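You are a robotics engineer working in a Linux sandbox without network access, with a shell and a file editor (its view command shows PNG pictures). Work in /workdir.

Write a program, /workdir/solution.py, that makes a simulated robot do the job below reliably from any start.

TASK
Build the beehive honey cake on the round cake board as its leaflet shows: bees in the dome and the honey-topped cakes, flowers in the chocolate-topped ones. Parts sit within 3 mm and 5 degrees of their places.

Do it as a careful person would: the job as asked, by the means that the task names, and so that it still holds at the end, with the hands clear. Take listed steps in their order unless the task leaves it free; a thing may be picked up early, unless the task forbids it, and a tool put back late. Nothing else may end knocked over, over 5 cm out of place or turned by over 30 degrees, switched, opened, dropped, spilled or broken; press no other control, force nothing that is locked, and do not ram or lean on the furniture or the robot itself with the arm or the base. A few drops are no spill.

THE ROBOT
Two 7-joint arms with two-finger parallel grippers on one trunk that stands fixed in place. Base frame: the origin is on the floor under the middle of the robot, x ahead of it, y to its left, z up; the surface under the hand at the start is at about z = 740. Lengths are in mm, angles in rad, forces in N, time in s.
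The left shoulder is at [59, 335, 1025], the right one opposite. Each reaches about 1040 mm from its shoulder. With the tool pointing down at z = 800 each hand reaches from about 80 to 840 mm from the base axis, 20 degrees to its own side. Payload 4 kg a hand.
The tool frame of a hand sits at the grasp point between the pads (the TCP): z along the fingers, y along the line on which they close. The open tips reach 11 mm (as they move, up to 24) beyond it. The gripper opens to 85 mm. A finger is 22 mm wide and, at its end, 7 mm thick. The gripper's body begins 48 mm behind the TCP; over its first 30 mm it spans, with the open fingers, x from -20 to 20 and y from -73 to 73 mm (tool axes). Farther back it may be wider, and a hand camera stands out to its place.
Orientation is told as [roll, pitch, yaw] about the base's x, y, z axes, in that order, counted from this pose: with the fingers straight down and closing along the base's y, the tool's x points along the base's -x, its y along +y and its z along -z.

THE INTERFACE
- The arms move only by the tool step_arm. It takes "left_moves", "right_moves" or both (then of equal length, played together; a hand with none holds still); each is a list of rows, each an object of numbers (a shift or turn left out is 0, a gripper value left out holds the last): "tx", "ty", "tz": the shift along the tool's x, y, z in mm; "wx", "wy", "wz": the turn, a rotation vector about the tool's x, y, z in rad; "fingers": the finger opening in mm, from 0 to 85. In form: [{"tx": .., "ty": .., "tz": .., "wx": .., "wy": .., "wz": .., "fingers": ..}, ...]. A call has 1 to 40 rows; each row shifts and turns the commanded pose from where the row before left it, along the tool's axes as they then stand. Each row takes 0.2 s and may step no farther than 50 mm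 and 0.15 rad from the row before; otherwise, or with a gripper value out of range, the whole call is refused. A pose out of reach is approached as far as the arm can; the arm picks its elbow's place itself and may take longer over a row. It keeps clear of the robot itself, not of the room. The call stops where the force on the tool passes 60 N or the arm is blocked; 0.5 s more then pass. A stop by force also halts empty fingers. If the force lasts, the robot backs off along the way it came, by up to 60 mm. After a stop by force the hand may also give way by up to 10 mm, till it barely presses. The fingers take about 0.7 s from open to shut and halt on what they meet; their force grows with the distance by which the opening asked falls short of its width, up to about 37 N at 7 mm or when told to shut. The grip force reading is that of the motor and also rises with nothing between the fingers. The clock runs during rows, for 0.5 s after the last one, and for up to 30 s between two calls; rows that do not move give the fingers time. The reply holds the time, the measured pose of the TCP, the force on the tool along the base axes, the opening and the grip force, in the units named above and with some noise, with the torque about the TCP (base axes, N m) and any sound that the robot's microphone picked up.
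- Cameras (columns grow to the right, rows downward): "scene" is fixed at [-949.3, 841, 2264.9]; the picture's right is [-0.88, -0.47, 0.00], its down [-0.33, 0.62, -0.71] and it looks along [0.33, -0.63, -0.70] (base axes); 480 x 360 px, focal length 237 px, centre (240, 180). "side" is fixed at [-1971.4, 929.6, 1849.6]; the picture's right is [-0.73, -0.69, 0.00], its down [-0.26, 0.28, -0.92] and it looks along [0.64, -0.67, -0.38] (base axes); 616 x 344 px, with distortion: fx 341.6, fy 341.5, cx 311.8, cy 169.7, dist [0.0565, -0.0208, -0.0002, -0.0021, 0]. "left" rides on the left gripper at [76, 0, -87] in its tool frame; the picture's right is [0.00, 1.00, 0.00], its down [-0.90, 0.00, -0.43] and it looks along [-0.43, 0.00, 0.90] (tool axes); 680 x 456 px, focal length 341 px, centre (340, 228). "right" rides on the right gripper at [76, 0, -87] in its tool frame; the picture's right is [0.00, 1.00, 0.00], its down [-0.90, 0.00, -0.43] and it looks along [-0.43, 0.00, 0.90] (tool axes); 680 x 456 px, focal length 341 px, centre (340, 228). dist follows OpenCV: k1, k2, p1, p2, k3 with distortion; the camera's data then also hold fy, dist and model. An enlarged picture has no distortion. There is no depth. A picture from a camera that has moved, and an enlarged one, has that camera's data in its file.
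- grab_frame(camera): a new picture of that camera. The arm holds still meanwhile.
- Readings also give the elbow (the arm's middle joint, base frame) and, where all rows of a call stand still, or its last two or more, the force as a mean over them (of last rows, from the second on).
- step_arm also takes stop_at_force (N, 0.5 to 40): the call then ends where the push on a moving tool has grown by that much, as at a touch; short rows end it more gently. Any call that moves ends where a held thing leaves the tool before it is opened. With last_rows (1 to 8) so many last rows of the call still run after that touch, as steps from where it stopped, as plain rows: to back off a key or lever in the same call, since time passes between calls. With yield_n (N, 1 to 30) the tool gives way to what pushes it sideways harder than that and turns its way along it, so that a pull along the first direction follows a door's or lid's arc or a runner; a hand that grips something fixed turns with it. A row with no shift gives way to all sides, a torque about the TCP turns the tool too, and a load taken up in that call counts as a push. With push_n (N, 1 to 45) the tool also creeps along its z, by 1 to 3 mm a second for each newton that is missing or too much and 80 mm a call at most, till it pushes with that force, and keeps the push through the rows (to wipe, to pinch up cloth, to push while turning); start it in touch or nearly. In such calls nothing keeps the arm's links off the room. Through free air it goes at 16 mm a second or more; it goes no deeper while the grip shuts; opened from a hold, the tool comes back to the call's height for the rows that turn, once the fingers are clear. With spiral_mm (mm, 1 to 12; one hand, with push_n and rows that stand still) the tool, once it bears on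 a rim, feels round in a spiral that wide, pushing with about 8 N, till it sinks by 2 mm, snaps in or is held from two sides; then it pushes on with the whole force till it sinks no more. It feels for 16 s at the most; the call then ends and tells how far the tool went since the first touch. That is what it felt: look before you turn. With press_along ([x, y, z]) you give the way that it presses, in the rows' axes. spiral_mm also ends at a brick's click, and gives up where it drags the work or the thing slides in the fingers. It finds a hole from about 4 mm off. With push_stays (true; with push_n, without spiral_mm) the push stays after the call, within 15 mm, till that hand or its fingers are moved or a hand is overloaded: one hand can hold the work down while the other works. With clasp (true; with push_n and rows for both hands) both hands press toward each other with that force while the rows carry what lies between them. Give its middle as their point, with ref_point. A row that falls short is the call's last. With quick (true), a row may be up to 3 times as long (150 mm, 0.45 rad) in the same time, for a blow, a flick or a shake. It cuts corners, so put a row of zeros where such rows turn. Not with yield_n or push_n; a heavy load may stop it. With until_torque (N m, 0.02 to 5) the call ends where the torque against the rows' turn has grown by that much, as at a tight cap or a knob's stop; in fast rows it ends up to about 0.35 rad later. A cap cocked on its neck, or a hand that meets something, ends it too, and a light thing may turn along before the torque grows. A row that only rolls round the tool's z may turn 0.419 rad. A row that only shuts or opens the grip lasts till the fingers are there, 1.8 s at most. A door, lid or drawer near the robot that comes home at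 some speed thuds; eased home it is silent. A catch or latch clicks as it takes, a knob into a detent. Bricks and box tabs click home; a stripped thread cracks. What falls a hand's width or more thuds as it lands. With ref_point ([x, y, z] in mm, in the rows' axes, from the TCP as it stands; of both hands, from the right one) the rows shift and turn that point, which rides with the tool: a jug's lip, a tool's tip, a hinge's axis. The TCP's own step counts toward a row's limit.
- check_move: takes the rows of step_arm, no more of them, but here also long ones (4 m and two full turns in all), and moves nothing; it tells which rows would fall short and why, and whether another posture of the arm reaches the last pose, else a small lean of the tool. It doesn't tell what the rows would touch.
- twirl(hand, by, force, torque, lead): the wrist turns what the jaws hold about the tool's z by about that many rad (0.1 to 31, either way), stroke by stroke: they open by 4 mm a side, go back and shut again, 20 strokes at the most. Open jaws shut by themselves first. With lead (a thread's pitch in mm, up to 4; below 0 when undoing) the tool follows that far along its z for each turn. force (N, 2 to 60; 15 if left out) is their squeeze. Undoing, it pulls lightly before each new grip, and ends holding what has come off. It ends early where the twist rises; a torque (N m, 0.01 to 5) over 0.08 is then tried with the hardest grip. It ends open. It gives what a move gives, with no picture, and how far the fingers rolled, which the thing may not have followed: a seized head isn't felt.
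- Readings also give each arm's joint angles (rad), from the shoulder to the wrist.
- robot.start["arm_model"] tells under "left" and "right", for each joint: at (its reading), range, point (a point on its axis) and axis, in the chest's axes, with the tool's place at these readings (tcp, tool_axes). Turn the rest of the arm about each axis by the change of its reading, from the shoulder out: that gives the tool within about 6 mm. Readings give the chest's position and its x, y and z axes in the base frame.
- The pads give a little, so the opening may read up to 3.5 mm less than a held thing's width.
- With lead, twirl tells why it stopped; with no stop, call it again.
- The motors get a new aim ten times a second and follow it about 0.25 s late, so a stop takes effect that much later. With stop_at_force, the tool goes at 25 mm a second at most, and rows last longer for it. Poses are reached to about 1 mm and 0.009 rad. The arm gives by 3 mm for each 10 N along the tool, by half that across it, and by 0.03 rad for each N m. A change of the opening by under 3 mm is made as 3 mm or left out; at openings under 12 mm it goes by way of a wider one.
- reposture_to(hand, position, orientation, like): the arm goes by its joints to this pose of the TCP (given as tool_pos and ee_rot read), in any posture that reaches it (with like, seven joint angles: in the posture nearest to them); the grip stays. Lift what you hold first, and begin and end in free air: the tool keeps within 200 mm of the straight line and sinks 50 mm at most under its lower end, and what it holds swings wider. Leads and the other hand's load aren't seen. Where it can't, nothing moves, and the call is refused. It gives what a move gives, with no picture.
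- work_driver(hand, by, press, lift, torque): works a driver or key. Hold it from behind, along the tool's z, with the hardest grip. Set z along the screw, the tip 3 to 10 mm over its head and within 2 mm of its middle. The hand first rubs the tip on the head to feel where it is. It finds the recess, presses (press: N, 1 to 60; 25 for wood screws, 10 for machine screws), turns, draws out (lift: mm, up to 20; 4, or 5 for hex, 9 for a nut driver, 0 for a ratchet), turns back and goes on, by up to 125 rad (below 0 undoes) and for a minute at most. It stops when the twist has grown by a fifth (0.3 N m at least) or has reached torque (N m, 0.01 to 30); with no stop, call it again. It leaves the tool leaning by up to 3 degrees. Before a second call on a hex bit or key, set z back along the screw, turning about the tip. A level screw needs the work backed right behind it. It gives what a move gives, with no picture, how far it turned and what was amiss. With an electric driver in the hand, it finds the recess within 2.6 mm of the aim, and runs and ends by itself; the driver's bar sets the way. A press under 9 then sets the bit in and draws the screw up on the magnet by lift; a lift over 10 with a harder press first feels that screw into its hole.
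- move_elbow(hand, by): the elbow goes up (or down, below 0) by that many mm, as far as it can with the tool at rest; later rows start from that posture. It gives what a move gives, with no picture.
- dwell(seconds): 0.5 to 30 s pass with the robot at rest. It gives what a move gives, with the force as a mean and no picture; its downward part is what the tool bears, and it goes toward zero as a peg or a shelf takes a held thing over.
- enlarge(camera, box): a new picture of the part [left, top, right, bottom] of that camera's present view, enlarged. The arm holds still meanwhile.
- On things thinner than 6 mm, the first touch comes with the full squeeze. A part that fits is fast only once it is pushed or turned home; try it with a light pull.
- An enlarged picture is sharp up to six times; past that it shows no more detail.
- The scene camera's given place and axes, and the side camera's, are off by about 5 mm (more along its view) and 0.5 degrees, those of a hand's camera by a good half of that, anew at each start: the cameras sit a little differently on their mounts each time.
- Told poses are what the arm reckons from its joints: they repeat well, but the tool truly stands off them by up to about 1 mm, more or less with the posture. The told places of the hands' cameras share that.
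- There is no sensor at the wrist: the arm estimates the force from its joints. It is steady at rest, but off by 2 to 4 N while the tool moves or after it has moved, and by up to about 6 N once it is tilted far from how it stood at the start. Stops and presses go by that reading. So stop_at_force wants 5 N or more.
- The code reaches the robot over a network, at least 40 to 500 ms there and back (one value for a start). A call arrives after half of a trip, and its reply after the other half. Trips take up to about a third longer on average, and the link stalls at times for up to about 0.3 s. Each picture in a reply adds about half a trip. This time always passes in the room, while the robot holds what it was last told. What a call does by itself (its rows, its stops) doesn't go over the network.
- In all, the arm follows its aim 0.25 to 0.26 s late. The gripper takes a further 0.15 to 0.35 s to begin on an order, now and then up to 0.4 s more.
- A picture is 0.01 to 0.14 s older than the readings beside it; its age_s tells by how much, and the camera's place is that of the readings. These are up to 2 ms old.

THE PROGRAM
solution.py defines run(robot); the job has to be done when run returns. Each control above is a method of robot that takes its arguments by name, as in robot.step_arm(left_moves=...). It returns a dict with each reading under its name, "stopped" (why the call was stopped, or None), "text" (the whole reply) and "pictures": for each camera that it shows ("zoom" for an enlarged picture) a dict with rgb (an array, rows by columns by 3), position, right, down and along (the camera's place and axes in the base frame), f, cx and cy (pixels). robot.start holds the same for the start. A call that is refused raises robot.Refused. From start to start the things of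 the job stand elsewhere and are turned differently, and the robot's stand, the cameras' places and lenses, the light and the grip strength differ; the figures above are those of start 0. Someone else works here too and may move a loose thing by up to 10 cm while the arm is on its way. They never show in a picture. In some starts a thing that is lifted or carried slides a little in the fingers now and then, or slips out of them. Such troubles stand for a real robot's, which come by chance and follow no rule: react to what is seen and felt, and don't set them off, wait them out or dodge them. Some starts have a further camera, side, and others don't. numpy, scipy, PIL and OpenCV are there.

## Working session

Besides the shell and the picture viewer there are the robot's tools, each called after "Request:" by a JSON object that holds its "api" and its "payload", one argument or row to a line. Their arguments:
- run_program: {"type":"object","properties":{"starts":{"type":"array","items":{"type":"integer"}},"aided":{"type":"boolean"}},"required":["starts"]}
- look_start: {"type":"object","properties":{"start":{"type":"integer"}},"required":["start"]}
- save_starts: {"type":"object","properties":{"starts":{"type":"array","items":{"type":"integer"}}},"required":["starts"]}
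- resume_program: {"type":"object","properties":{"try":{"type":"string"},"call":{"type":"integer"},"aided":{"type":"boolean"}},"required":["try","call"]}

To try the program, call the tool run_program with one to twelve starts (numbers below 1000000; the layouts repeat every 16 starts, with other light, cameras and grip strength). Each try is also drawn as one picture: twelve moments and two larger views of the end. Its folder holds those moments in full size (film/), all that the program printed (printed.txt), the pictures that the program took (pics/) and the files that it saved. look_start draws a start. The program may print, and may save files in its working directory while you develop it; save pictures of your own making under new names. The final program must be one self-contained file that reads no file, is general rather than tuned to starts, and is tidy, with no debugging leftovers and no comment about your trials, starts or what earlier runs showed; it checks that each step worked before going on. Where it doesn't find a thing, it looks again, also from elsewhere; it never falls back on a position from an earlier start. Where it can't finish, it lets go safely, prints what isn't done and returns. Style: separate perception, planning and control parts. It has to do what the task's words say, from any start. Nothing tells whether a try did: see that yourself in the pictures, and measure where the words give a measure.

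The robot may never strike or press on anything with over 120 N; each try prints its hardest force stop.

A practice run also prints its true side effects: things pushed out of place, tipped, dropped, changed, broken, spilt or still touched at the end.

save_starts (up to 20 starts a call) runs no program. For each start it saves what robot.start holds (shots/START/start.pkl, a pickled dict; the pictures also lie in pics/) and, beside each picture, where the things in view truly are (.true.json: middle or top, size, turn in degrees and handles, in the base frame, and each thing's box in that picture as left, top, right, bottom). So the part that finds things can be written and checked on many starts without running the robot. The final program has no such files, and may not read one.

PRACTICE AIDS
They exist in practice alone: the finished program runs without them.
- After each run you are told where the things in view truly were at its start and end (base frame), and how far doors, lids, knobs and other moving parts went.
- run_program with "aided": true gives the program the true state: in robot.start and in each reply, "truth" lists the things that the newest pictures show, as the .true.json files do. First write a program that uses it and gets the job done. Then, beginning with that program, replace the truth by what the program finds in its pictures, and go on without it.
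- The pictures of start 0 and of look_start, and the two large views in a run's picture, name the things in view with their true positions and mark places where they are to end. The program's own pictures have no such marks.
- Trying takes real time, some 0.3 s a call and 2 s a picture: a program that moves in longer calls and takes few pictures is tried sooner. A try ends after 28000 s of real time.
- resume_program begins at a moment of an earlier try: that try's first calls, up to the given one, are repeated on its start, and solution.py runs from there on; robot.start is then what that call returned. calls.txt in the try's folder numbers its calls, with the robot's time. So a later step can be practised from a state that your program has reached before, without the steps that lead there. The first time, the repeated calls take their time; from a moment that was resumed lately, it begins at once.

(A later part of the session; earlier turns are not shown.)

```bash
cd /workdir; cat src/20_vision.py src/25_detect.py
```

```text
# ======================================================================================
# Perception
# ======================================================================================

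PICTURE_SIZE = np.array([680, 456])
TONE_STEPS = np.array([14.0, 22.0, 0.045, 0.09, 14.0])   # the least step that counts as an edge

Fit = namedtuple("Fit", "pose quality seen")
Matches = namedtuple("Matches", "points normals pixels weights seen")


def table_colour(rgb):
    """The colour of the grey table, which fills most of a wide picture."""
    colours = np.log(rgb[:rgb.shape[0] * 6 // 10:3, ::3].reshape(-1, 3) + 4.0)
    warmth = colours[:, 0] - colours[:, 2]
    grey = colours[abs(warmth - np.percentile(warmth, 20)) < 0.06]
    return np.exp(np.median(grey - grey[:, 1:2], axis=0) + np.median(grey[:, 1]))


def sample(image, pixels):
    pixels = np.float32(pixels)
    return cv2.remap(image, pixels[..., 0], pixels[..., 1], cv2.INTER_LINEAR,
                     borderMode=cv2.BORDER_REPLICATE)


class Camera:
    """A hand's camera: its pose on the tool, its lens and its colour cast."""

    def __init__(self, picture, tool):
        axes = Rotation.from_matrix(np.c_[picture["right"], picture["down"], picture["along"]])
        self.mount = inv(tool) @ frame(picture["position"], axes.as_matrix())
        self.focal, self.centre = picture["f"], np.array([picture["cx"], picture["cy"]])
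        grey = table_colour(picture["rgb"])
        self.cast = grey / grey[1]

    def box_around(self, tool, points, margin):
        """The part of the picture to enlarge so as to show these points and a margin (mm)."""
        local = apply(inv(tool @ self.mount), points)
        scale = self.focal / np.maximum(local[:, 2:], 1)
        low = np.clip(((local[:, :2] - margin) * scale + self.centre).min(0), 0, PICTURE_SIZE)
        high = np.clip(((local[:, :2] + margin) * scale + self.centre).max(0), 0, PICTURE_SIZE)
        half = PICTURE_SIZE / 2 * np.clip(((high - low) / PICTURE_SIZE).max(), 0.18, 1)
        middle = np.clip((low + high) / 2, half, PICTURE_SIZE - half)
        return [int(round(value)) for value in (*(middle - half), *(middle + half))]


class View:
    """A picture from a hand's camera, with its tones and the place it was taken from."""

    def __init__(self, picture, camera, tool, gap):
        self.camera, self.tool, self.gap, self.screens = camera, tool, gap, []
        self.focal, self.centre = picture["f"], np.array([picture["cx"], picture["cy"]]) - 0.5
        self.lens = np.array([[self.focal, 0, self.centre[0]], [0, self.focal, self.centre[1]], Z])
        rgb = np.ascontiguousarray(picture["rgb"])
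        if picture.get("dist") is not None:
            lens = self.lens.copy()
            lens[1, 1] = picture["fy"]
            rgb = cv2.undistort(rgb, lens, np.array(picture["dist"], float), None, self.lens)
        self.size = np.array(rgb.shape[1::-1])
        self.rgb = cv2.GaussianBlur(np.float32((rgb + 4.0) / camera.cast), (0, 0), 0.7)
        red, green, blue = cv2.split(self.rgb)
        redness, yellowness = np.log(red / green), np.log(green / blue)
        self.tones = cv2.merge([green, red - blue, np.clip(redness - yellowness, -0.25, 0.3),
                                np.clip(redness + yellowness, -0.1, 0.35)])
        self.clear = self._clear_of_gripper()
        plain = (abs(redness) + abs(yellowness) < 0.1) & (self.clear > 0)
        self.grey = np.median(green[plain][::7] if plain.any() else green)

    @property
    def pose(self):
        return self.tool @ self.camera.mount

    @property
    def eye(self):
        return self.pose[:3, 3]

    def _clear_of_gripper(self):
        mask = np.ones(self.size[::-1], np.uint8)
        for hull in finger_hulls(self.gap):
            self.blank(mask, apply(self.tool, hull))
        return cv2.erode(mask, np.ones((7, 7), np.uint8))

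    def blank(self, mask, points):
        cv2.fillConvexPoly(mask, cv2.convexHull(np.int32(self.project(points).round())), 0)

    def changed(self, **fields):
        view = copy.copy(self)
        vars(view).update(fields)
        return view

    def screened(self, subject, things):
        """This view, knowing that the other things may hide parts of the subject."""
        sight = unit(subject.position - self.eye)
        return self.changed(screens=[
            thing for thing in things if thing is not subject
            and norm(np.cross(thing.position - self.eye, sight))
            < thing.kind.shape.reach + subject.kind.shape.reach])

    def project(self, points):
        local = apply(inv(self.pose), points)
        return local[..., :2] / np.maximum(local[..., 2:], 1) * self.focal + self.centre

    def rays(self, pixels):
        flat = (np.asarray(pixels, float) - self.centre) / self.focal
        return unit(np.concatenate([flat, np.ones_like(flat[..., :1])], -1) @ self.pose[:3, :3].T)

    def at_height(self, points, z):
        """The points moved along their lines of sight to a height."""
        rays = points - self.eye
        return self.eye + rays * (z - self.eye[2]) / rays[..., 2:]

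    def pixel_size(self, points):
        return np.maximum((points - self.eye) @ self.pose[:3, 2], 1) / self.focal

    def shows(self, points):
        """Which points lie in the picture, and behind neither the gripper nor a screen."""
        pixels = self.project(points)
        inside = ((pixels > 3) & (pixels < self.size - 4)).all(-1)
        columns, rows = np.clip(pixels, 0, self.size - 1).astype(int).T
        between = abs(apply(inv(self.tool), points)[:, 1]) < self.gap / 2 - 1
        near = norm(points - self.tool[:3, 3], axis=1) < 55
        shown = inside & ((self.clear[rows, columns] > 0) | between & near)
        for thing in self.screens:
            shown &= ~thing.hides(points, self.eye)
        return shown

    def trace(self, shape, pose):
        """A shape's outline here: points, pixels, normals along which the tone falls, tones,
        and the share of the outline that is in view."""
        points, tangents, falling, tones = shape.outline(pose, self.eye)
        pixels, ahead, beside = self.project(
            np.stack([points, points + 0.1 * tangents, points + 0.1 * falling]))
        normals = unit(ahead - pixels) @ np.array([[0, -1], [1, 0]])
        normals *= np.where(((beside - pixels) * normals).sum(1) < 0, -1, 1)[:, None]
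        seen = self.shows(points)
        return points[seen], pixels[seen], normals[seen], tones[seen], np.r_[seen, 0].mean()


def match_edges(view, shape, pose, radius):
    """For each point of the outline, the edge in the picture within the radius (mm)."""
    points, pixels, normals, tones, seen = view.trace(shape, pose)
    if len(points) < 8:
        return None
    reach = max(radius / view.pixel_size(points).mean(), 1.5)
    step = max(0.5, reach / 12)
    span = max(2, round(1.2 / step))
    offsets = np.arange(-round(reach / step) - span, round(reach / step) + span + 1) * step
    lines = pixels[:, None] + offsets[:, None] * normals[:, None]
    sideways = (normals @ np.array([[0, -1], [1, 0]]))[:, None]
    toned, coloured = (sum(sample(image, lines + k * sideways) for k in (-1.3, 0, 1.3)) / 3
                       for image in (view.tones, view.rgb))
    falls = np.dstack([toned[:, :-2 * span] - toned[:, 2 * span:],
                       norm(coloured[:, :-2 * span] - coloured[:, 2 * span:], axis=2) / 1.5])
    rows = np.arange(len(points))
    strength = falls[rows, :, tones] / TONE_STEPS[tones][:, None]
    before, middle, after = strength[:, :-2], strength[:, 1:-1], strength[:, 2:]
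    offsets = offsets[span + 1:-span - 1]
    peaks = np.where((middle >= before) & (middle > after), np.maximum(middle, 0), 0)
    best = np.argmax(np.sqrt(peaks) * np.exp(-0.7 * (offsets / reach) ** 2), axis=1)
    before, middle, after = before[rows, best], middle[rows, best], after[rows, best]
    nudge = np.clip((after - before) / np.maximum(4 * middle - 2 * (before + after), 1e-6), -1, 1)
    found = pixels + (offsets[best] + nudge * step)[:, None] * normals
    return Matches(points, normals, found, np.clip(2 * peaks[rows, best] - 0.5, 0, 1), seen)


def misfit(view, points, matches):
    """How far (mm) each point lies from its matched edge."""
    apart = ((view.project(points) - matches.pixels) * matches.normals).sum(1)
    return apart * view.pixel_size(points)


def slack(shifts, turns, axes=np.eye(3), lever=np.zeros(3)):
    """The stiffness of a guess that may be off by so much along and about the axes, at the point
    that the lever leads to from its origin."""
    motion = np.kron(np.eye(2), axes.T)
    motion[:3, 3:] = axes.T @ np.cross(np.eye(3), lever).T
    return motion.T / np.square([*shifts, *turns]) @ motion


def refine(views, shape, pose, stiffness, radii=(2.5, 1.5, 1.0, 0.7, 0.7)):
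    """Fits a pose to the edges in the views, tied to the guess with that stiffness."""
    guess, quality, seen = pose, 0.0, 0.0
    for radius in radii:
        found = [(view, match_edges(view, shape, pose, radius)) for view in views]
        found = [(view, matches, apply(inv(pose), matches.points))
                 for view, matches in found if matches]
        if not found:
            return Fit(pose, 0.0, 0.0)
        for _ in range(3):
            drift = np.r_[pose[:3, 3] - guess[:3, 3], spin_vector(pose @ inv(guess))]
            system, load, shares = stiffness, stiffness @ drift, []
            for view, matches, local in found:
                points = apply(pose, local)
                errors, grain = misfit(view, points, matches), view.pixel_size(points)
                slant = ((view.project(points) - view.centre) * matches.normals).sum(1)
                pull = np.c_[matches.normals, -slant / view.focal] @ view.pose[:3, :3].T
                rates, noise = np.c_[pull, np.cross(points - pose[:3, 3], pull)], 0.12 + 0.3 * grain
                trust = matches.weights / (1 + (errors / np.maximum(noise, radius / 4)) ** 2)
                weighted = rates.T * trust * 40 / len(points) / noise ** 2
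                system, load = system + weighted @ rates, load + weighted @ errors
                shares.append(np.mean(matches.weights * (abs(errors) < 0.3 + 0.7 * grain)))
            change = -np.linalg.solve(system, load)
            pose = frame(pose[:3, 3] + change[:3], spin(change[3:]) @ pose[:3, :3])
        quality, seen = np.mean(shares), max(matches.seen for _, matches, _ in found)
    return Fit(pose, quality, seen)


def sweep(view, shape, poses, radius):
    """Slides each pose's outline over the picture, up to the radius (mm) each way.
    Gives (score, pose, pixel shift) for each, the best first."""
    grain = float(view.pixel_size(poses[0][:3, 3]))
    shrink = min(1.0, grain / max(0.6, radius / 14))
    small = cv2.resize(view.tones / np.float32(TONE_STEPS[:ANY]), None, fx=shrink, fy=shrink,
                       interpolation=cv2.INTER_AREA)
    small = cv2.GaussianBlur(small, (0, 0), 0.8)
    slopes = np.stack(np.gradient(small, axis=(1, 0)), -1)
    slopes /= norm(slopes, axis=-1, keepdims=True) + 0.25
    steps = np.arange(-int(radius / grain * shrink), int(radius / grain * shrink) + 1)
    shifts = np.array(list(itertools.product(steps, steps)))
    results = []
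    for pose in poses:
        _, pixels, normals, tones, seen = view.trace(shape, pose)
        if len(pixels) < 8:
            continue
        cells = np.int32((pixels + 0.5) * shrink) + shifts[:, None]
        cells = np.clip(cells, 0, np.array(small.shape[1::-1]) - 1)
        first, second = (-(slopes[cells[..., 1], cells[..., 0], np.where(tones == ANY, tone, tones)]
                           * normals).sum(-1) for tone in (BRIGHT, ORANGE))
        agreement = np.where(tones == ANY, np.maximum(abs(first), abs(second)), first)
        scores = agreement.mean(1) * min(1, 0.6 + seen)
        results.append((scores.max(), pose, shifts[scores.argmax()] / shrink))
    return sorted(results, key=lambda result: -result[0])


def locate(view, shape, poses, radius, stiffness, keep=2, plane=Z):
    """The best fit of a shape near one of the poses, which may be off by the radius within
    the plane that has the given normal."""
    fits = [Fit(poses[0], 0.0, 0.0)]
    for _, pose, shift in sweep(view, shape, poses, radius)[:keep]:
        ray = view.rays(view.project(pose[:3, 3]) + shift)
        origin = view.eye + ray * ((pose[:3, 3] - view.eye) @ plane) / (ray @ plane)
        fits.append(refine([view], shape, frame(origin, pose[:3, :3]), stiffness))
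    return max(fits, key=lambda fit: fit.quality)


def calibrate(camera, views):
    """Corrects the camera's pose on the tool from views of its own pads. Gives the fit."""
    views = [view.changed(tool=np.eye(4), clear=np.ones_like(view.clear)) for view in views]
    pads = pad_shape(views[0].gap)
    loose = slack((5, 5, 5), (0.003,) * 3)
    rough = [refine(views, pads, locate(view, pads, [np.eye(4)], 8, loose).pose, loose,
                    radii=(4, 3, 2, 1)) for view in views]
    fit = max((refine(views, pads, guess.pose, slack((5, 5, 5), (0.03,) * 3),
                      radii=(1.2, 0.8, 0.5, 0.4)) for guess in rough), key=lambda fit: fit.quality)
    camera.mount = inv(fit.pose) @ camera.mount
    return fit


LIKELY, SURE, EXACT = 0.48, 0.7, 0.85        # grades of a fit's quality
CELL = 12.0


def resting(kind):
    """The stiffness of a guess at a thing that rests on a known surface."""
    tilt = 0.06 if kind.tip else 0.003
    return slack((5, 5, 0.5), (tilt, tilt, 0.3 if kind.shows_yaw else 1e-3))


def unbound(kind, pose):
    """The stiffness of a guess at a thing that may lean on anything."""
    return slack((8, 8, 8), (0.3, 0.3, 0.3 if kind.shows_yaw else 1e-3), pose[:3, :3])


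def settled(kind, pose, z):
    """A measured pose made to rest at that height, and level if a cake's, where it nearly does."""
    if abs(pose[2, 3] - z) > 2 or not kind.tip and tilt_of(pose) > 2 * DEGREE:
        return pose
    return frame((*pose[:2, 3], z), pose[:3, :3] if kind.tip else spin(yaw_of(pose) * Z))


def overlap(first, second):
    """Whether two things would take up the same room."""
    return any(one.kind.shape.distance(one.pose, other.hull.mean(0)) < 2
               for one, other in ((first, second), (second, first)))


def overhead(view, tone, z, grain):
    """One tone of the view laid out on a level grid: its origin, the tone and what is seen."""
    size = int(2.6 * (view.eye[2] - z) / grain)
    origin = np.array([*(view.eye[:2] - size * grain / 2), z])
    to_picture = view.lens @ view.pose[:3, :3].T @ np.c_[grain * X, grain * Y, origin - view.eye]
    blur = max(0.3, 0.6 * grain * view.focal / (view.eye[2] - z))
    laid, seen = (cv2.warpPerspective(image, to_picture, (size, size),
                                      flags=cv2.WARP_INVERSE_MAP | cv2.INTER_LINEAR)
                  for image in (cv2.GaussianBlur(view.tones[..., tone], (0, 0), blur), view.clear))
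    return origin, laid / TONE_STEPS[tone], cv2.erode(seen, np.ones((5, 5), np.uint8))


def spot(view, kind, floor):
    """Where the view shows something like the kind's cue: (score, level pose on the floor)."""
    grain, cue = np.clip(kind.radius / 16, 2, 5), kind.cue
    origin, tone, seen = overhead(view, cue.tone, floor + cue.centre[2], grain)
    slopes = np.dstack(np.gradient(np.float32(tone), axis=(1, 0)))
    slopes *= (seen / (np.hypot(slopes[..., 0], slopes[..., 1]) + 0.2))[..., None]
    points, tangents, falling, _ = cue.outline(1e4 * Z)
    normals = np.cross(tangents, Z)
    normals *= np.sign((normals * falling).sum(1, keepdims=True)) / len(points)
    half = int(norm(points[:, :2], axis=1).max() / grain) + 2
    yaws, scores = around(90)[:45] if kind is RACK else [0.0], []
    for yaw in yaws:
        stencil, turn = np.zeros((2 * half + 1, 2 * half + 1, 2), np.float32), spin(yaw * Z).T[:, :2]
        columns, rows = (points @ turn / grain + half).round().astype(int).T
        np.add.at(stencil, (rows, columns), -normals @ turn)
        scores.append(sum(cv2.filter2D(slopes[..., i], -1, stencil[..., i]) for i in (0, 1)))
    score, best = np.max(scores, axis=0), np.argmax(scores, axis=0)
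    peaks = (score > 0.25) & (score == cv2.dilate(score, np.ones((half + 3,) * 2)))
    return [(score[row, column], level((*(origin[:2] + grain * np.array([column, row])), floor),
                                       yaws[best[row, column]]))
            for row, column in np.argwhere(peaks)]


def coloured_like(view, kind, place):
    """Whether the inside of the kind's cue at this place has the colour of its kind."""
    if kind in (BOARD, RACK):
        return True
    radii = np.linspace(kind.bore + 2, 0.8 * kind.radius, 4)
    inside = apply(place, lathe(*((radius, kind.cue.centre[2]) for radius in radii), sides=16))
    red, green, blue = np.log(sample(view.rgb, view.project(inside)[None])[0] / view.grey).T
    if kind is FLOWER:
        return np.mean((red - green > 0.08) & (green - blue < 0.06)) > 0.2
    if kind is BEE:
        return np.mean((red - green < 0.25) & (green - blue > 0.2)) > 0.2
    if kind is CHOCOLATE:
        return np.mean((red - green > 0.08) & (red - blue < 0.75) & (red < 0.25)) > 0.5
    if kind in LAYERS:
        return np.mean((red - green < 0.2) & (abs(red - blue - 0.17) < 0.33) & (green > -0.2)) > 0.7
    return np.mean((red - green > 0.1) & (green - blue > 0.2) & (red > -0.1)) > 0.6


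def fit_cue(view, views, kind, place, known):
    """Fits a kind's shape where one view shows its cue, then to the nearest views."""
    middle, poses = apply(place, kind.cue.centre), [place @ rest for rest in kind.rests]
    if kind.tip:
        poses = [frame(view.at_height(middle, pose[2, 3]), pose[:3, :3]) for pose in poses]
    guess = Thing(kind, poses[0])
    fit = locate(view.screened(guess, known), kind.shape, poses, 4 + kind.radius / 12,
                 resting(kind), keep=3 if kind.tip else 1)
    if fit.quality < LIKELY - 0.1 or fit.seen < 0.5:
        return fit._replace(quality=0.0)
    views = (other.screened(guess, known) for other in
             sorted(views, key=lambda other: norm(other.eye - middle) / other.focal))
    views = list(itertools.islice(
        (other for other in views if other.trace(kind.shape, fit.pose)[4] > 0.5), 4))
    fit = refine(views or [view], kind.shape, fit.pose, resting(kind), radii=(3, 2, 1.5))
    z = min((pose[2, 3] for pose in poses), key=lambda z: abs(z - fit.pose[2, 3]))
    return fit._replace(pose=settled(kind, fit.pose, z))


def detect(views, kinds, known=(), floor=TABLE):
    """The things of these kinds that rest on the floor, besides the known ones, and no more of
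    a kind than the kit has."""
    rated, sure = [], list(known)

    def fits_among(thing, things):
        return (sum(other.kind is thing.kind for other in things) < thing.kind.count
                and not any(overlap(thing, other) for other in things))

    for kind in kinds:
        cues = [(score, place, view) for view in views for score, place in spot(view, kind, floor)]
        tried = []
        for _, place, view in sorted(cues, key=lambda cue: -cue[0]):
            if (len(tried) < 3 * kind.count + 4 and coloured_like(view, kind, place)
                    and sum(norm(place[:3, 3] - other) < 15 for other in tried) < 2
                    and fits_among(Thing(kind, place @ kind.rests[0]), sure)):
                tried.append(place[:3, 3])
                fit = fit_cue(view, views, kind, place, sure)
                rated.append((fit.quality, Thing(kind, fit.pose)))
                if fit.quality > SURE and fits_among(rated[-1][1], sure):
                    sure.append(rated[-1][1])
    found = []
    for quality, thing in sorted(rated, key=lambda entry: -entry[0] - entry[1].kind.radius / 400):
        if quality > LIKELY and fits_among(thing, [*known, *found]):
            found.append(thing)
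    return found


def stereo_points(first, second, things):
    """Points on whatever two views, a short step to the picture's right apart, show besides
    the known things."""
    if apply(inv(first.pose), second.eye)[0] < 0:
        first, second = second, first
    right = unit(second.eye - first.eye)
    down = unit(np.cross(first.pose[:3, 2], right))
    axes, span = np.c_[right, down, np.cross(right, down)], 128
    lens = first.lens + span * np.outer(X, Z)
    layers = []
    for view in (first, second):
        open_part = view.clear.copy()
        for thing in things:
            if (view.pixel_size(thing.hull) * view.focal > 20).all():
                view.blank(open_part, thing.hull)
        to_picture = view.lens @ view.pose[:3, :3].T @ axes @ inv(lens)
        grey = np.uint8(np.clip(110 * view.rgb[..., 1] / view.grey, 0, 255))
        layers.append([cv2.warpPerspective(image, to_picture, tuple(view.size + (span, 0)),
                                           flags=cv2.WARP_INVERSE_MAP | cv2.INTER_LINEAR)
                       for image in (grey, cv2.erode(open_part, np.ones((13, 13), np.uint8),
                                                     borderValue=0))])
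    (left_grey, left_open), (right_grey, right_open) = layers
    matcher = cv2.StereoSGBM_create(0, span, 7, P1=400, P2=2400, disp12MaxDiff=1,
                                    uniquenessRatio=15, speckleWindowSize=150, speckleRange=1)
    disparity = matcher.compute(left_grey, right_grey) / 16
    edgy = abs(cv2.Sobel(cv2.blur(left_grey, (3, 3)), cv2.CV_32F, 1, 0)) > 40
    rows, columns = np.nonzero(edgy & (left_open > 0) & (disparity > 8))
    shifts = disparity[rows, columns]
    matches = (columns - shifts).round().astype(int)
    alike = abs(left_grey[rows, columns].astype(int) - right_grey[rows, matches]) < 25
    rays = np.c_[columns, rows, np.ones(len(rows))] @ (axes @ inv(lens)).T
    points = first.eye + rays * (first.focal * norm(second.eye - first.eye) / shifts)[:, None]
    return points[alike & (right_open[rows, matches] > 0) & (points[:, 2] > TABLE + CELL / 2)]


def pillars(points, things):
    """The tops of upright pillars, one to a cell of the table, that cover those of the points
    that are well attested and belong to none of the things."""
    for thing in things:
        points = points[thing.kind.shape.distance(thing.pose, points) > 14]
    cells, members, counts = np.unique(np.floor((points - TABLE * Z) / CELL + 0.5), axis=0,
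                                       return_inverse=True, return_counts=True)
    middles = np.stack([np.bincount(members.ravel(), values) / counts for values in points.T], -1)
    attested = np.nonzero(counts >= 6)[0][::-1]
    return middles[attested[np.unique(cells[attested, :2], axis=0, return_index=True)[1]]]
```

```bash
cd /workdir; cat src/27_track.py src/30_arm_model.py src/32_world.py
```

```text
def leeway(thing):
    """The stiffness of a guess at a known thing, by what it rests on."""
    if not thing.in_hole:
        return resting(thing.kind)
    return slack((0.7, 0.7, 0.5), (0.015, 0.015, 0.3), lever=thing.base.top - thing.position)


def likeliest(fits, margin=0.06):
    """The best of fits that come in the order of their likelihood: a later one has to be better
    by the margin, and none is asked for after an exact one."""
    best = None
    for fit in fits:
        if not best or fit.quality > best.quality + margin:
            best = fit
        if best.quality > EXACT:
            break
    return best


def track(view, thing, things, earlier=()):
    """Fits a thing that still rests as it did, near where it is believed to be, in this view and
    any earlier ones that agree with it. Gives None if it isn't there."""
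    kind, view, guess, tied = thing.kind, view.screened(thing, things), thing.pose, leeway(thing)

    def fits():
        yield refine([view], kind.shape, guess, tied)
        if not earlier:
            turns = kind.shows_yaw and kind not in (BOARD, RACK)
            poses = [frame(thing.position, spin(yaw * Z) @ guess[:3, :3])
                     for yaw in around(24)[:24 // kind.folds + 1 if turns else 1]]
            yield locate(view, kind.shape, poses, 10, tied, keep=3)

    fit = likeliest(fits())
    if fit.quality < (LIKELY if kind is BOARD else LIKELY + 0.1) or fit.seen < 0.15:
        return None
    if earlier:
        joint = refine([view, *earlier], kind.shape, fit.pose, tied, radii=(1.5, 1.2, 0.8, 0.7))
        fit = joint if joint.quality > fit.quality - 0.12 else fit
    return fit._replace(pose=settled(kind, fit.pose, guess[2, 3]))


def any_lie(view, kind, point):
    """The best fit of a thing whose middle is near the point, however it leans."""
    spacing, most = (0.5, 2.7) if kind.tip else (0.2, 0.7)
    spins = around(round(12 / kind.folds)) / kind.folds if kind.shows_yaw else [0]
    turns = [spin(tilt * way) @ spin(yaw * Z) for tilt in np.arange(0, most, spacing)
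             for way in heading(around(max(1, round(TAU * np.sin(tilt) / spacing)))) for yaw in spins]
    poses, loose = [frame(point - turn @ kind.middle, turn) for turn in turns], slack((8,) * 3, (0.3,) * 3)
    fit = locate(view, kind.shape, poses, 8 + kind.radius / 3, loose, keep=8)
    if kind is not BEE:
        return fit
    rolled = [fit.pose @ frame(rotation=spin(roll * X)) for roll in around(24)]
    return likeliest([fit, locate(view, kind.shape, rolled, 3, loose, keep=4)], 0)


def triangulate(first, second, kind, pose):
    """The fit to both views of a thing that the first shows in this pose, at any distance."""
    along, across = (unit(pose[:3, 3] - view.eye) for view in (first, second))
    rough = locate(second, kind.shape, [pose], 15, slack((0.3,) * 3, (0.01,) * 3),
                   plane=unit(across - along * (along @ across)))
    fit = refine([first, second], kind.shape, rough.pose, unbound(kind, pose), (4, 3, 2, 1.5, 1, 0.7))
    return fit._replace(quality=fit.quality * min(1, 2 * fit.seen))


def examine(views, thing, things):
    """Fits a thing near where it is believed to be, however it lies, to two views from different
    sides. Gives None if it isn't there."""
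    kind, views = thing.kind, [view.screened(thing, things) for view in views]

    def fits():
        for view in views:
            fit = refine(views, kind.shape, (track(view, thing, things) or thing).pose, leeway(thing))
            yield fit._replace(pose=settled(kind, fit.pose, thing.pose[2, 3]))
        if kind is not BOARD:
            yield triangulate(*views, kind, thing.pose)
            for first, second in (views, views[::-1]):
                lie = any_lie(first, kind, apply(thing.pose, kind.middle))
                yield triangulate(first, second, kind, lie.pose)

    fit = likeliest(fits())
    return fit if fit.quality > (LIKELY if kind is BOARD else LIKELY + 0.1) else None


def colour_marks(view, kind, others):
    """Pixels at which the view shows a topper's colour where the other things don't account for
    it, or a bee's stripes; the plainest first."""
    red, green, blue = np.moveaxis(np.log(view.rgb / view.grey), -1, 0)
    span = max(2.0, 6 * view.focal / (view.eye[2] - TABLE))
    if kind is BEE:
        marks = np.float32((green - blue > 0.45) & (red - green < 0.34) & (green > 0))
        bridged = cv2.morphologyEx(marks * np.exp(green), cv2.MORPH_CLOSE, np.ones((int(span) | 1,) * 2))
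        for other in others:
            if other.kind not in (BOARD, RACK):
                view.blank(marks, other.hull + 4 * unit(other.hull - other.hull.mean(0)))
        marks += 4 * np.maximum(0.75 * bridged - np.exp(green), 0)
    else:
        marks = np.float32((red - green > 0.1) & (green - blue < -0.02) & (red > 0.3))
    for other in others:
        if other.kind is kind:
            view.blank(marks, other.hull)
    marks = cv2.GaussianBlur(marks * view.clear, (0, 0), span)
    marks -= 1.5 * cv2.GaussianBlur(marks, (0, 0), 3 * span)
    peaks = (marks > 0.05) & (marks == cv2.dilate(marks, np.ones((int(5 * span),) * 2)))
    return np.argwhere(peaks)[np.argsort(-marks[peaks]), ::-1]


def sightings(view, thing, others):
    """Poses near which the view may show a lost thing, on the table or on another thing."""
    kind = thing.kind
    if kind.tip:
        for ray in view.rays(colour_marks(view, kind, others)[:3]):
            line = view.at_height(view.eye + ray, np.arange(TABLE + 160, TABLE, -2)[:, None])
            landed = [other.kind.shape.distance(other.pose, line) < 7 for other in others]
            landed.append(line[:, 2] < TABLE + (9 if kind is BEE else 21))
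            yield level(line[np.argmax(np.any(landed, axis=0))])
        return
    below = [other for other in others if kind is not BOARD and not other.kind.tip
             and flat_distance(other.position, thing.position) < other.kind.radius + 60]
    for floor in sorted({TABLE, *(round(other.top[2]) for other in below)}):
        bases = [other for other in below if round(other.top[2]) == floor]
        known = [other for other in others if other.top[2] > floor + 8 or other.kind is kind]
        for found in detect([view], [kind], known, floor):
            if not bases or any(flat_distance(base.position, found.position) < base.kind.radius
                                for base in bases):
                yield found.pose if kind.shows_yaw else level(found.position, yaw_of(thing.pose))


def track_held(view, kind, held):
    """The fit, in the tool frame, of a part last held at that pose; None if it isn't seen.
    Only a part that has plainly moved is sought where it may have slid to."""
    soft = not (kind.tip or kind.held_inside)
    shape = kind.shape.pinched(inv(held), np.clip(view.gap / 2 / kind.radius, 0.8, 1) if soft else 1)
    pose = view.tool @ held
    pivot = view.tool @ frame(held[:3, 3] if kind.tip else (fingertip(view.gap) - 10) * Z)
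    stiffness = slack((1.5, 0.3, 0.3), (0.02, 0.06, 0.03), pivot[:3, :3], pivot[:3, 3] - pose[:3, 3])
    if not kind.shows_yaw:
        stiffness = stiffness + slack((1e3,) * 3, (1e3, 1e3, 1e-3), pose[:3, :3])
    fit = refine([view], shape, pose, stiffness, (3, 2.5, 1.5, 1.0, 0.7, 0.7))
    stayed = within((2, 5 * DEGREE), kind, fit.pose, pose)
    if fit.quality < (EXACT if not stayed else SURE + 0.1 if kind.tip else SURE - 0.1):
        slid = [shifted(pivot @ frame(rotation=spin(turn * Y)) @ inv(pivot) @ pose, -sink * Z)
                for sink in (0, 3, 6) for turn in np.arange(-5, 6) * (0.25 if kind.tip else 0.1)]
        other = locate(view, shape, slid, 8, stiffness / 9, keep=4)
        if deviation(kind, other.pose, pose)[0] < 12:
            fit = likeliest([fit, other])
    return fit._replace(pose=inv(view.tool) @ fit.pose) if fit.quality > LIKELY else None


def doorway_darkness(view, ring):
    """For each degree round a ring, how much duller its side is there than to either side of
    it, as at the doorway; NaN where the view doesn't show that."""
    ways = heading(around(360))
    side = ring.position + 59 * ways + np.linspace(6, 11, 6)[:, None, None] * Z
    orange = sample(view.tones, view.project(side))[..., ORANGE].mean(0) / view.grey
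    shown = ((unit(view.eye - side[3]) * ways).sum(1) > 0.17) & view.shows(side[3])
    orange = np.where(shown, orange, np.nan)
    before, door, after = (np.mean([np.roll(orange, -step) for step in range(*span)], axis=0)
                           for span in ((-15, -8), (-8, 9), (9, 16)))
    return ((before + after) / 2 - door) / (np.maximum(before, after) + 0.05)


# ======================================================================================
# Planning
# ======================================================================================


class Linkage:
    """An arm's joints and links, from the robot's own model of them."""

    home = np.array([-0.65, 0.12, 0, 1.72, 0, 1.3, 0])   # at rest to the side, the elbow up

    def __init__(self, model, chest):
        self.zero, self.limits = np.array(model["at"]), np.array(model["range"])
        self.points, self.axes = apply(chest, model["point"]), unit(model["axis"]) @ chest[:3, :3].T
        self.tool = chest @ frame(model["tcp"], np.array(model["tool_axes"]).T)
        self.shoulder = self.points[1]
        chain = np.vstack([self.points[[1, 3, 5]], self.tool[:3, 3]])
        self.upper, self.fore, self.hand = norm(np.diff(chain, axis=0), axis=1)

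    def forward(self, joints):
        """The tool's pose at these joint angles, and the Jacobian (m and rad)."""
        moved, axes, points = np.eye(4), [], []
        for axis, point, angle in zip(self.axes, self.points, joints - self.zero):
            axes.append(moved[:3, :3] @ axis)
            points.append(apply(moved, point))
            turn = spin(angle * axis)
            moved = moved @ frame(point - turn @ point, turn)
        tool = moved @ self.tool
        return tool, np.c_[np.cross(axes, tool[:3, 3] - points) / 1000, axes].T

    def follow(self, joints, poses, margin):
        """The joint angles after the tool has passed these poses, or None if a joint would
        come nearer to its limit than the margin."""
        margin = min(margin, self.play(joints) - 0.05)
        for pose in poses:
            before = joints
            for _ in range(2):
                tool, rates = self.forward(joints)
                error = np.r_[(pose[:3, 3] - tool[:3, 3]) / 1000, spin_vector(pose @ inv(tool))]
                joints = joints + rates.T @ np.linalg.solve(rates @ rates.T + 1e-5 * np.eye(6), error)
            if self.play(joints) < margin or norm(joints - before) > 1:
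                return None
        return joints

    def play(self, joints):
        """How far the joints are from their limits, and the elbow and the wrist from straight."""
        return min(*(joints - self.limits[:, 0]), *(self.limits[:, 1] - joints),
                   joints[3] - 0.1, joints[5] - 0.05)

    def strain(self, tools):
        """How awkward these tool poses are with the elbow up: 0 at ease, infinite out of reach."""
        span = tools[..., :3, 3] - self.hand * tools[..., :3, 2] - self.shoulder
        length, along = norm(span, axis=-1, keepdims=True), unit(span)
        foot = (self.upper ** 2 - self.fore ** 2 + length ** 2) / (2 * length)
        up = unit(Z - along * along[..., 2:])
        forearm = unit(span - foot * along - up * np.sqrt(np.maximum(self.upper ** 2 - foot ** 2, 0)))
        x, y, z = np.einsum("...i,...ij->j...", forearm, tools[..., :3, :3])
        hinges = (unit(np.cross(forearm, tools[..., :3, 2])) * np.cross(up, along)).sum(-1)
        stretch = length[..., 0] / (self.upper + self.fore)
        terms = [(stretch, (0.4, 0.5, 0.9, 0.96, 0.982), (1.5, 0, 0, 0.5, 1.5)),
                 (np.arctan2(np.hypot(x, y), z), (0.3, 0.7, 1.6, 1.85), (1.5, 0, 0, 1.5)),
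                 (abs(np.arctan2(y, x)), (0, 2.0, 2.7), (0, 0.2, 1.5)),
                 (hinges, (-0.7, 0, 1.01), (1, 0, 0)),
                 (span[..., 0], (130, 200, 1000), (1, 0, 0))]
        return sum(np.interp(*term, left=np.inf, right=np.inf) for term in terms)


def placed(poses, balls):
    """Balls given in a moving frame, at these poses of it."""
    poses = np.asarray(poses)
    centres = balls[..., :3] @ poses[..., :3, :3].swapaxes(-1, -2) + poses[..., None, :3, 3]
    return np.concatenate([centres, np.broadcast_to(balls[..., 3:], centres[..., :1].shape)], -1)


def headroom(balls):
    """How high over the table each set of balls is."""
    return (balls[..., 2] - balls[..., 3]).min(-1) - TABLE


class World:
    """What stands on the table: the things of the kit, and pillars round everything else."""

    AMPLE = 30.0             # more room than this is not told apart

    def __init__(self):
        self.things = []
        self.set_clutter([])

    def set_clutter(self, tops):
        cells = [(x, y, z) for x, y, top in tops for z in np.arange(top, TABLE - CELL / 2, -CELL)]
        self.clutter = cKDTree(np.reshape(cells, (-1, 3)))

    def all_of(self, kind):
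        return [thing for thing in self.things if thing.kind is kind]

    def lacks(self, kind):
        return len(self.all_of(kind)) < kind.count

    def resting_on(self, base):
        return [thing for thing in self.things if thing.base is base]

    def besides(self, thing):
        return [other for other in self.things if other is not thing]

    def under(self, thing):
        """The highest thing that lies beneath this one's middle; None for the table."""
        middle = apply(thing.pose, thing.kind.middle)
        below = [other for other in self.besides(thing)
                 if other.top[2] < middle[2] and not self.bears(thing, other)
                 and other.kind.shape.distance(other.pose, (*middle[:2], other.top[2] - 10)) < 0]
        return max(below, key=lambda other: other.top[2], default=None)

    def bears(self, base, thing):
        return thing.base is not None and (thing.base is base or self.bears(base, thing.base))

    def taking_up(self, part, site):
        """The other things that lie where the part is to go."""
        return [thing for thing in self.resting_on(site.base) if thing is not part
                and flat_distance(thing.position, site.poses[0][:3, 3])
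                < thing.kind.radius + part.kind.radius + 4]

    def loose_near(self, part):
        """The parts on the table that may be in a hand's way to this one, the nearest first."""
        apart = {other: flat_distance(other.position, part.position) - other.kind.radius
                 for other in self.besides(part) if other.kind not in (BOARD, RACK) and not other.base}
        return sorted((other for other in apart if apart[other] < 90 + part.kind.radius), key=apart.get)

    def forget(self, thing):
        for load in self.resting_on(thing):
            self.forget(load)
        self.things.remove(thing)

    def correct(self, thing, pose):
        """Takes a new measurement of a thing; what it carries goes along."""
        for load in self.resting_on(thing):
            self.correct(load, pose @ inv(thing.pose) @ load.pose)
        thing.pose = pose

    def room(self, balls, without=()):
        """The least room that each set of balls has; the table doesn't count."""
        if balls.size > 200_000:
            return np.concatenate([self.room(half, without) for half in np.array_split(balls, 2)])
        points, radii = balls[..., :3].reshape(-1, 3), balls[..., 3].ravel()
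        apart = self.clutter.query(points, distance_upper_bound=radii.max(initial=0) + 40)[0]
        apart -= CELL / 3
        for thing in self.things:
            if thing not in without:
                low, high, pad = thing.hull.min(0), thing.hull.max(0), radii[:, None] + self.AMPLE
                near = ((points > low - pad) & (points < high + pad)).all(1)
                apart[near] = np.minimum(apart[near],
                                         thing.kind.shape.distance(thing.pose, points[near]))
        return np.minimum(apart - radii, self.AMPLE).reshape(balls.shape[:-1]).min(-1)

    def room_around(self, part):
        return self.room(np.r_[part.position, 20][None], [part])

    def free_spots(self, part, count):
        """Roomy points of the table, well apart, as near as may be to where both arms reach."""
        points = corners(range(380, 701, 20), range(-400, 461, 20), (TABLE,))
        room = self.room(np.c_[points + 10 * Z, np.full(len(points), part.kind.radius + 25)][:, None],
                         [part])
        spots = []
        for index in np.argsort(flat_distance(points, (520, 0)) - 15 * room):
            if room[index] > 0 and all(norm(points[index] - spot) > 140 for spot in spots):
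                spots.append(points[index])
        return spots[:count]


def ways(start, goal, stride=35.0):
    """Paths from one tool pose to another that go up, across and down; low ones come first."""
    middle = (start[:3, 3] + goal[:3, 3]) / 2
    detours = itertools.product((0, 35, 70, 110, 160, 220, 290), (0, 120, 240))
    for rise, back in sorted(detours, key=lambda detour: detour[0] + detour[1] / 2):
        cruise = min(start[2, 3], goal[2, 3]) + rise
        first, last = (shifted(pose, max(0, cruise - pose[2, 3]) * Z) for pose in (start, goal))
        via = np.r_[middle[0] - back, middle[1], (first[2, 3] + last[2, 3]) / 2]
        up = glide(start, first, stride) + [first] if cruise > start[2, 3] else []
        down = [last] + glide(last, goal, stride) if cruise > goal[2, 3] else []
        for across in sorted((glide(first, last, stride, turns, via) for turns in (0, 1, -1)),
                             key=len)[:2]:
            yield up + across + down


def route(world, linkage, joints, start, goal, balls, without=(), margin=0.05):
    """A free path that the arm can follow, and the joint angles at its end; or None."""
    ends = placed([start, goal], balls)
    at_ends = np.minimum(world.room(ends, without), headroom(ends)) - 2
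    for path in ways(start, goal):
        swept = placed(path, balls)
        away = flat_distance(swept[:, None, 0], ends[:, 0])
        needed = np.minimum(20, (at_ends + 0.2 * away).min(1))
        if (np.minimum(world.room(swept, without), headroom(swept)) >= needed).all():
            end = linkage.follow(joints, path, margin)
            if end is not None:
                return path, end
    return None


def viewpoints(world, arm, target, eyes):
    """Tool poses that show the target from one of the eyes, as (cost, pose); the best first."""
    forward = unit((target - arm.linkage.shoulder) * (1, 1, 0))
    turns = [spin(lean * np.cross(forward, Z)) @ spin(yaw * Z) @ POINTING_DOWN
             for lean in (-0.2, 0, 0.3, 0.6, 0.85) for yaw in around(16)]
    tools = np.array([frame(eye - turn @ arm.camera.mount[:3, 3], turn)
                      for eye in eyes for turn in turns])
    right, down, along = (inv(tools @ arm.camera.mount) @ np.r_[target, 1]).T[:3]
    aside = np.maximum(abs(right) / 0.7, abs(down + 0.25 * along) / 0.25) / np.maximum(along, 1)
    balls = placed(tools, hand_balls(FULL_GAP))
    free = (aside < 1) & (np.minimum(world.room(balls), headroom(balls)) > 22)
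    costs = np.where(free, arm.linkage.strain(tools) + aside, np.inf)
    costs += np.repeat(np.arange(len(eyes)), len(turns)) * 0.3
    return [(costs[index], tools[index]) for index in np.argsort(costs)[:6] if costs[index] < np.inf]
```

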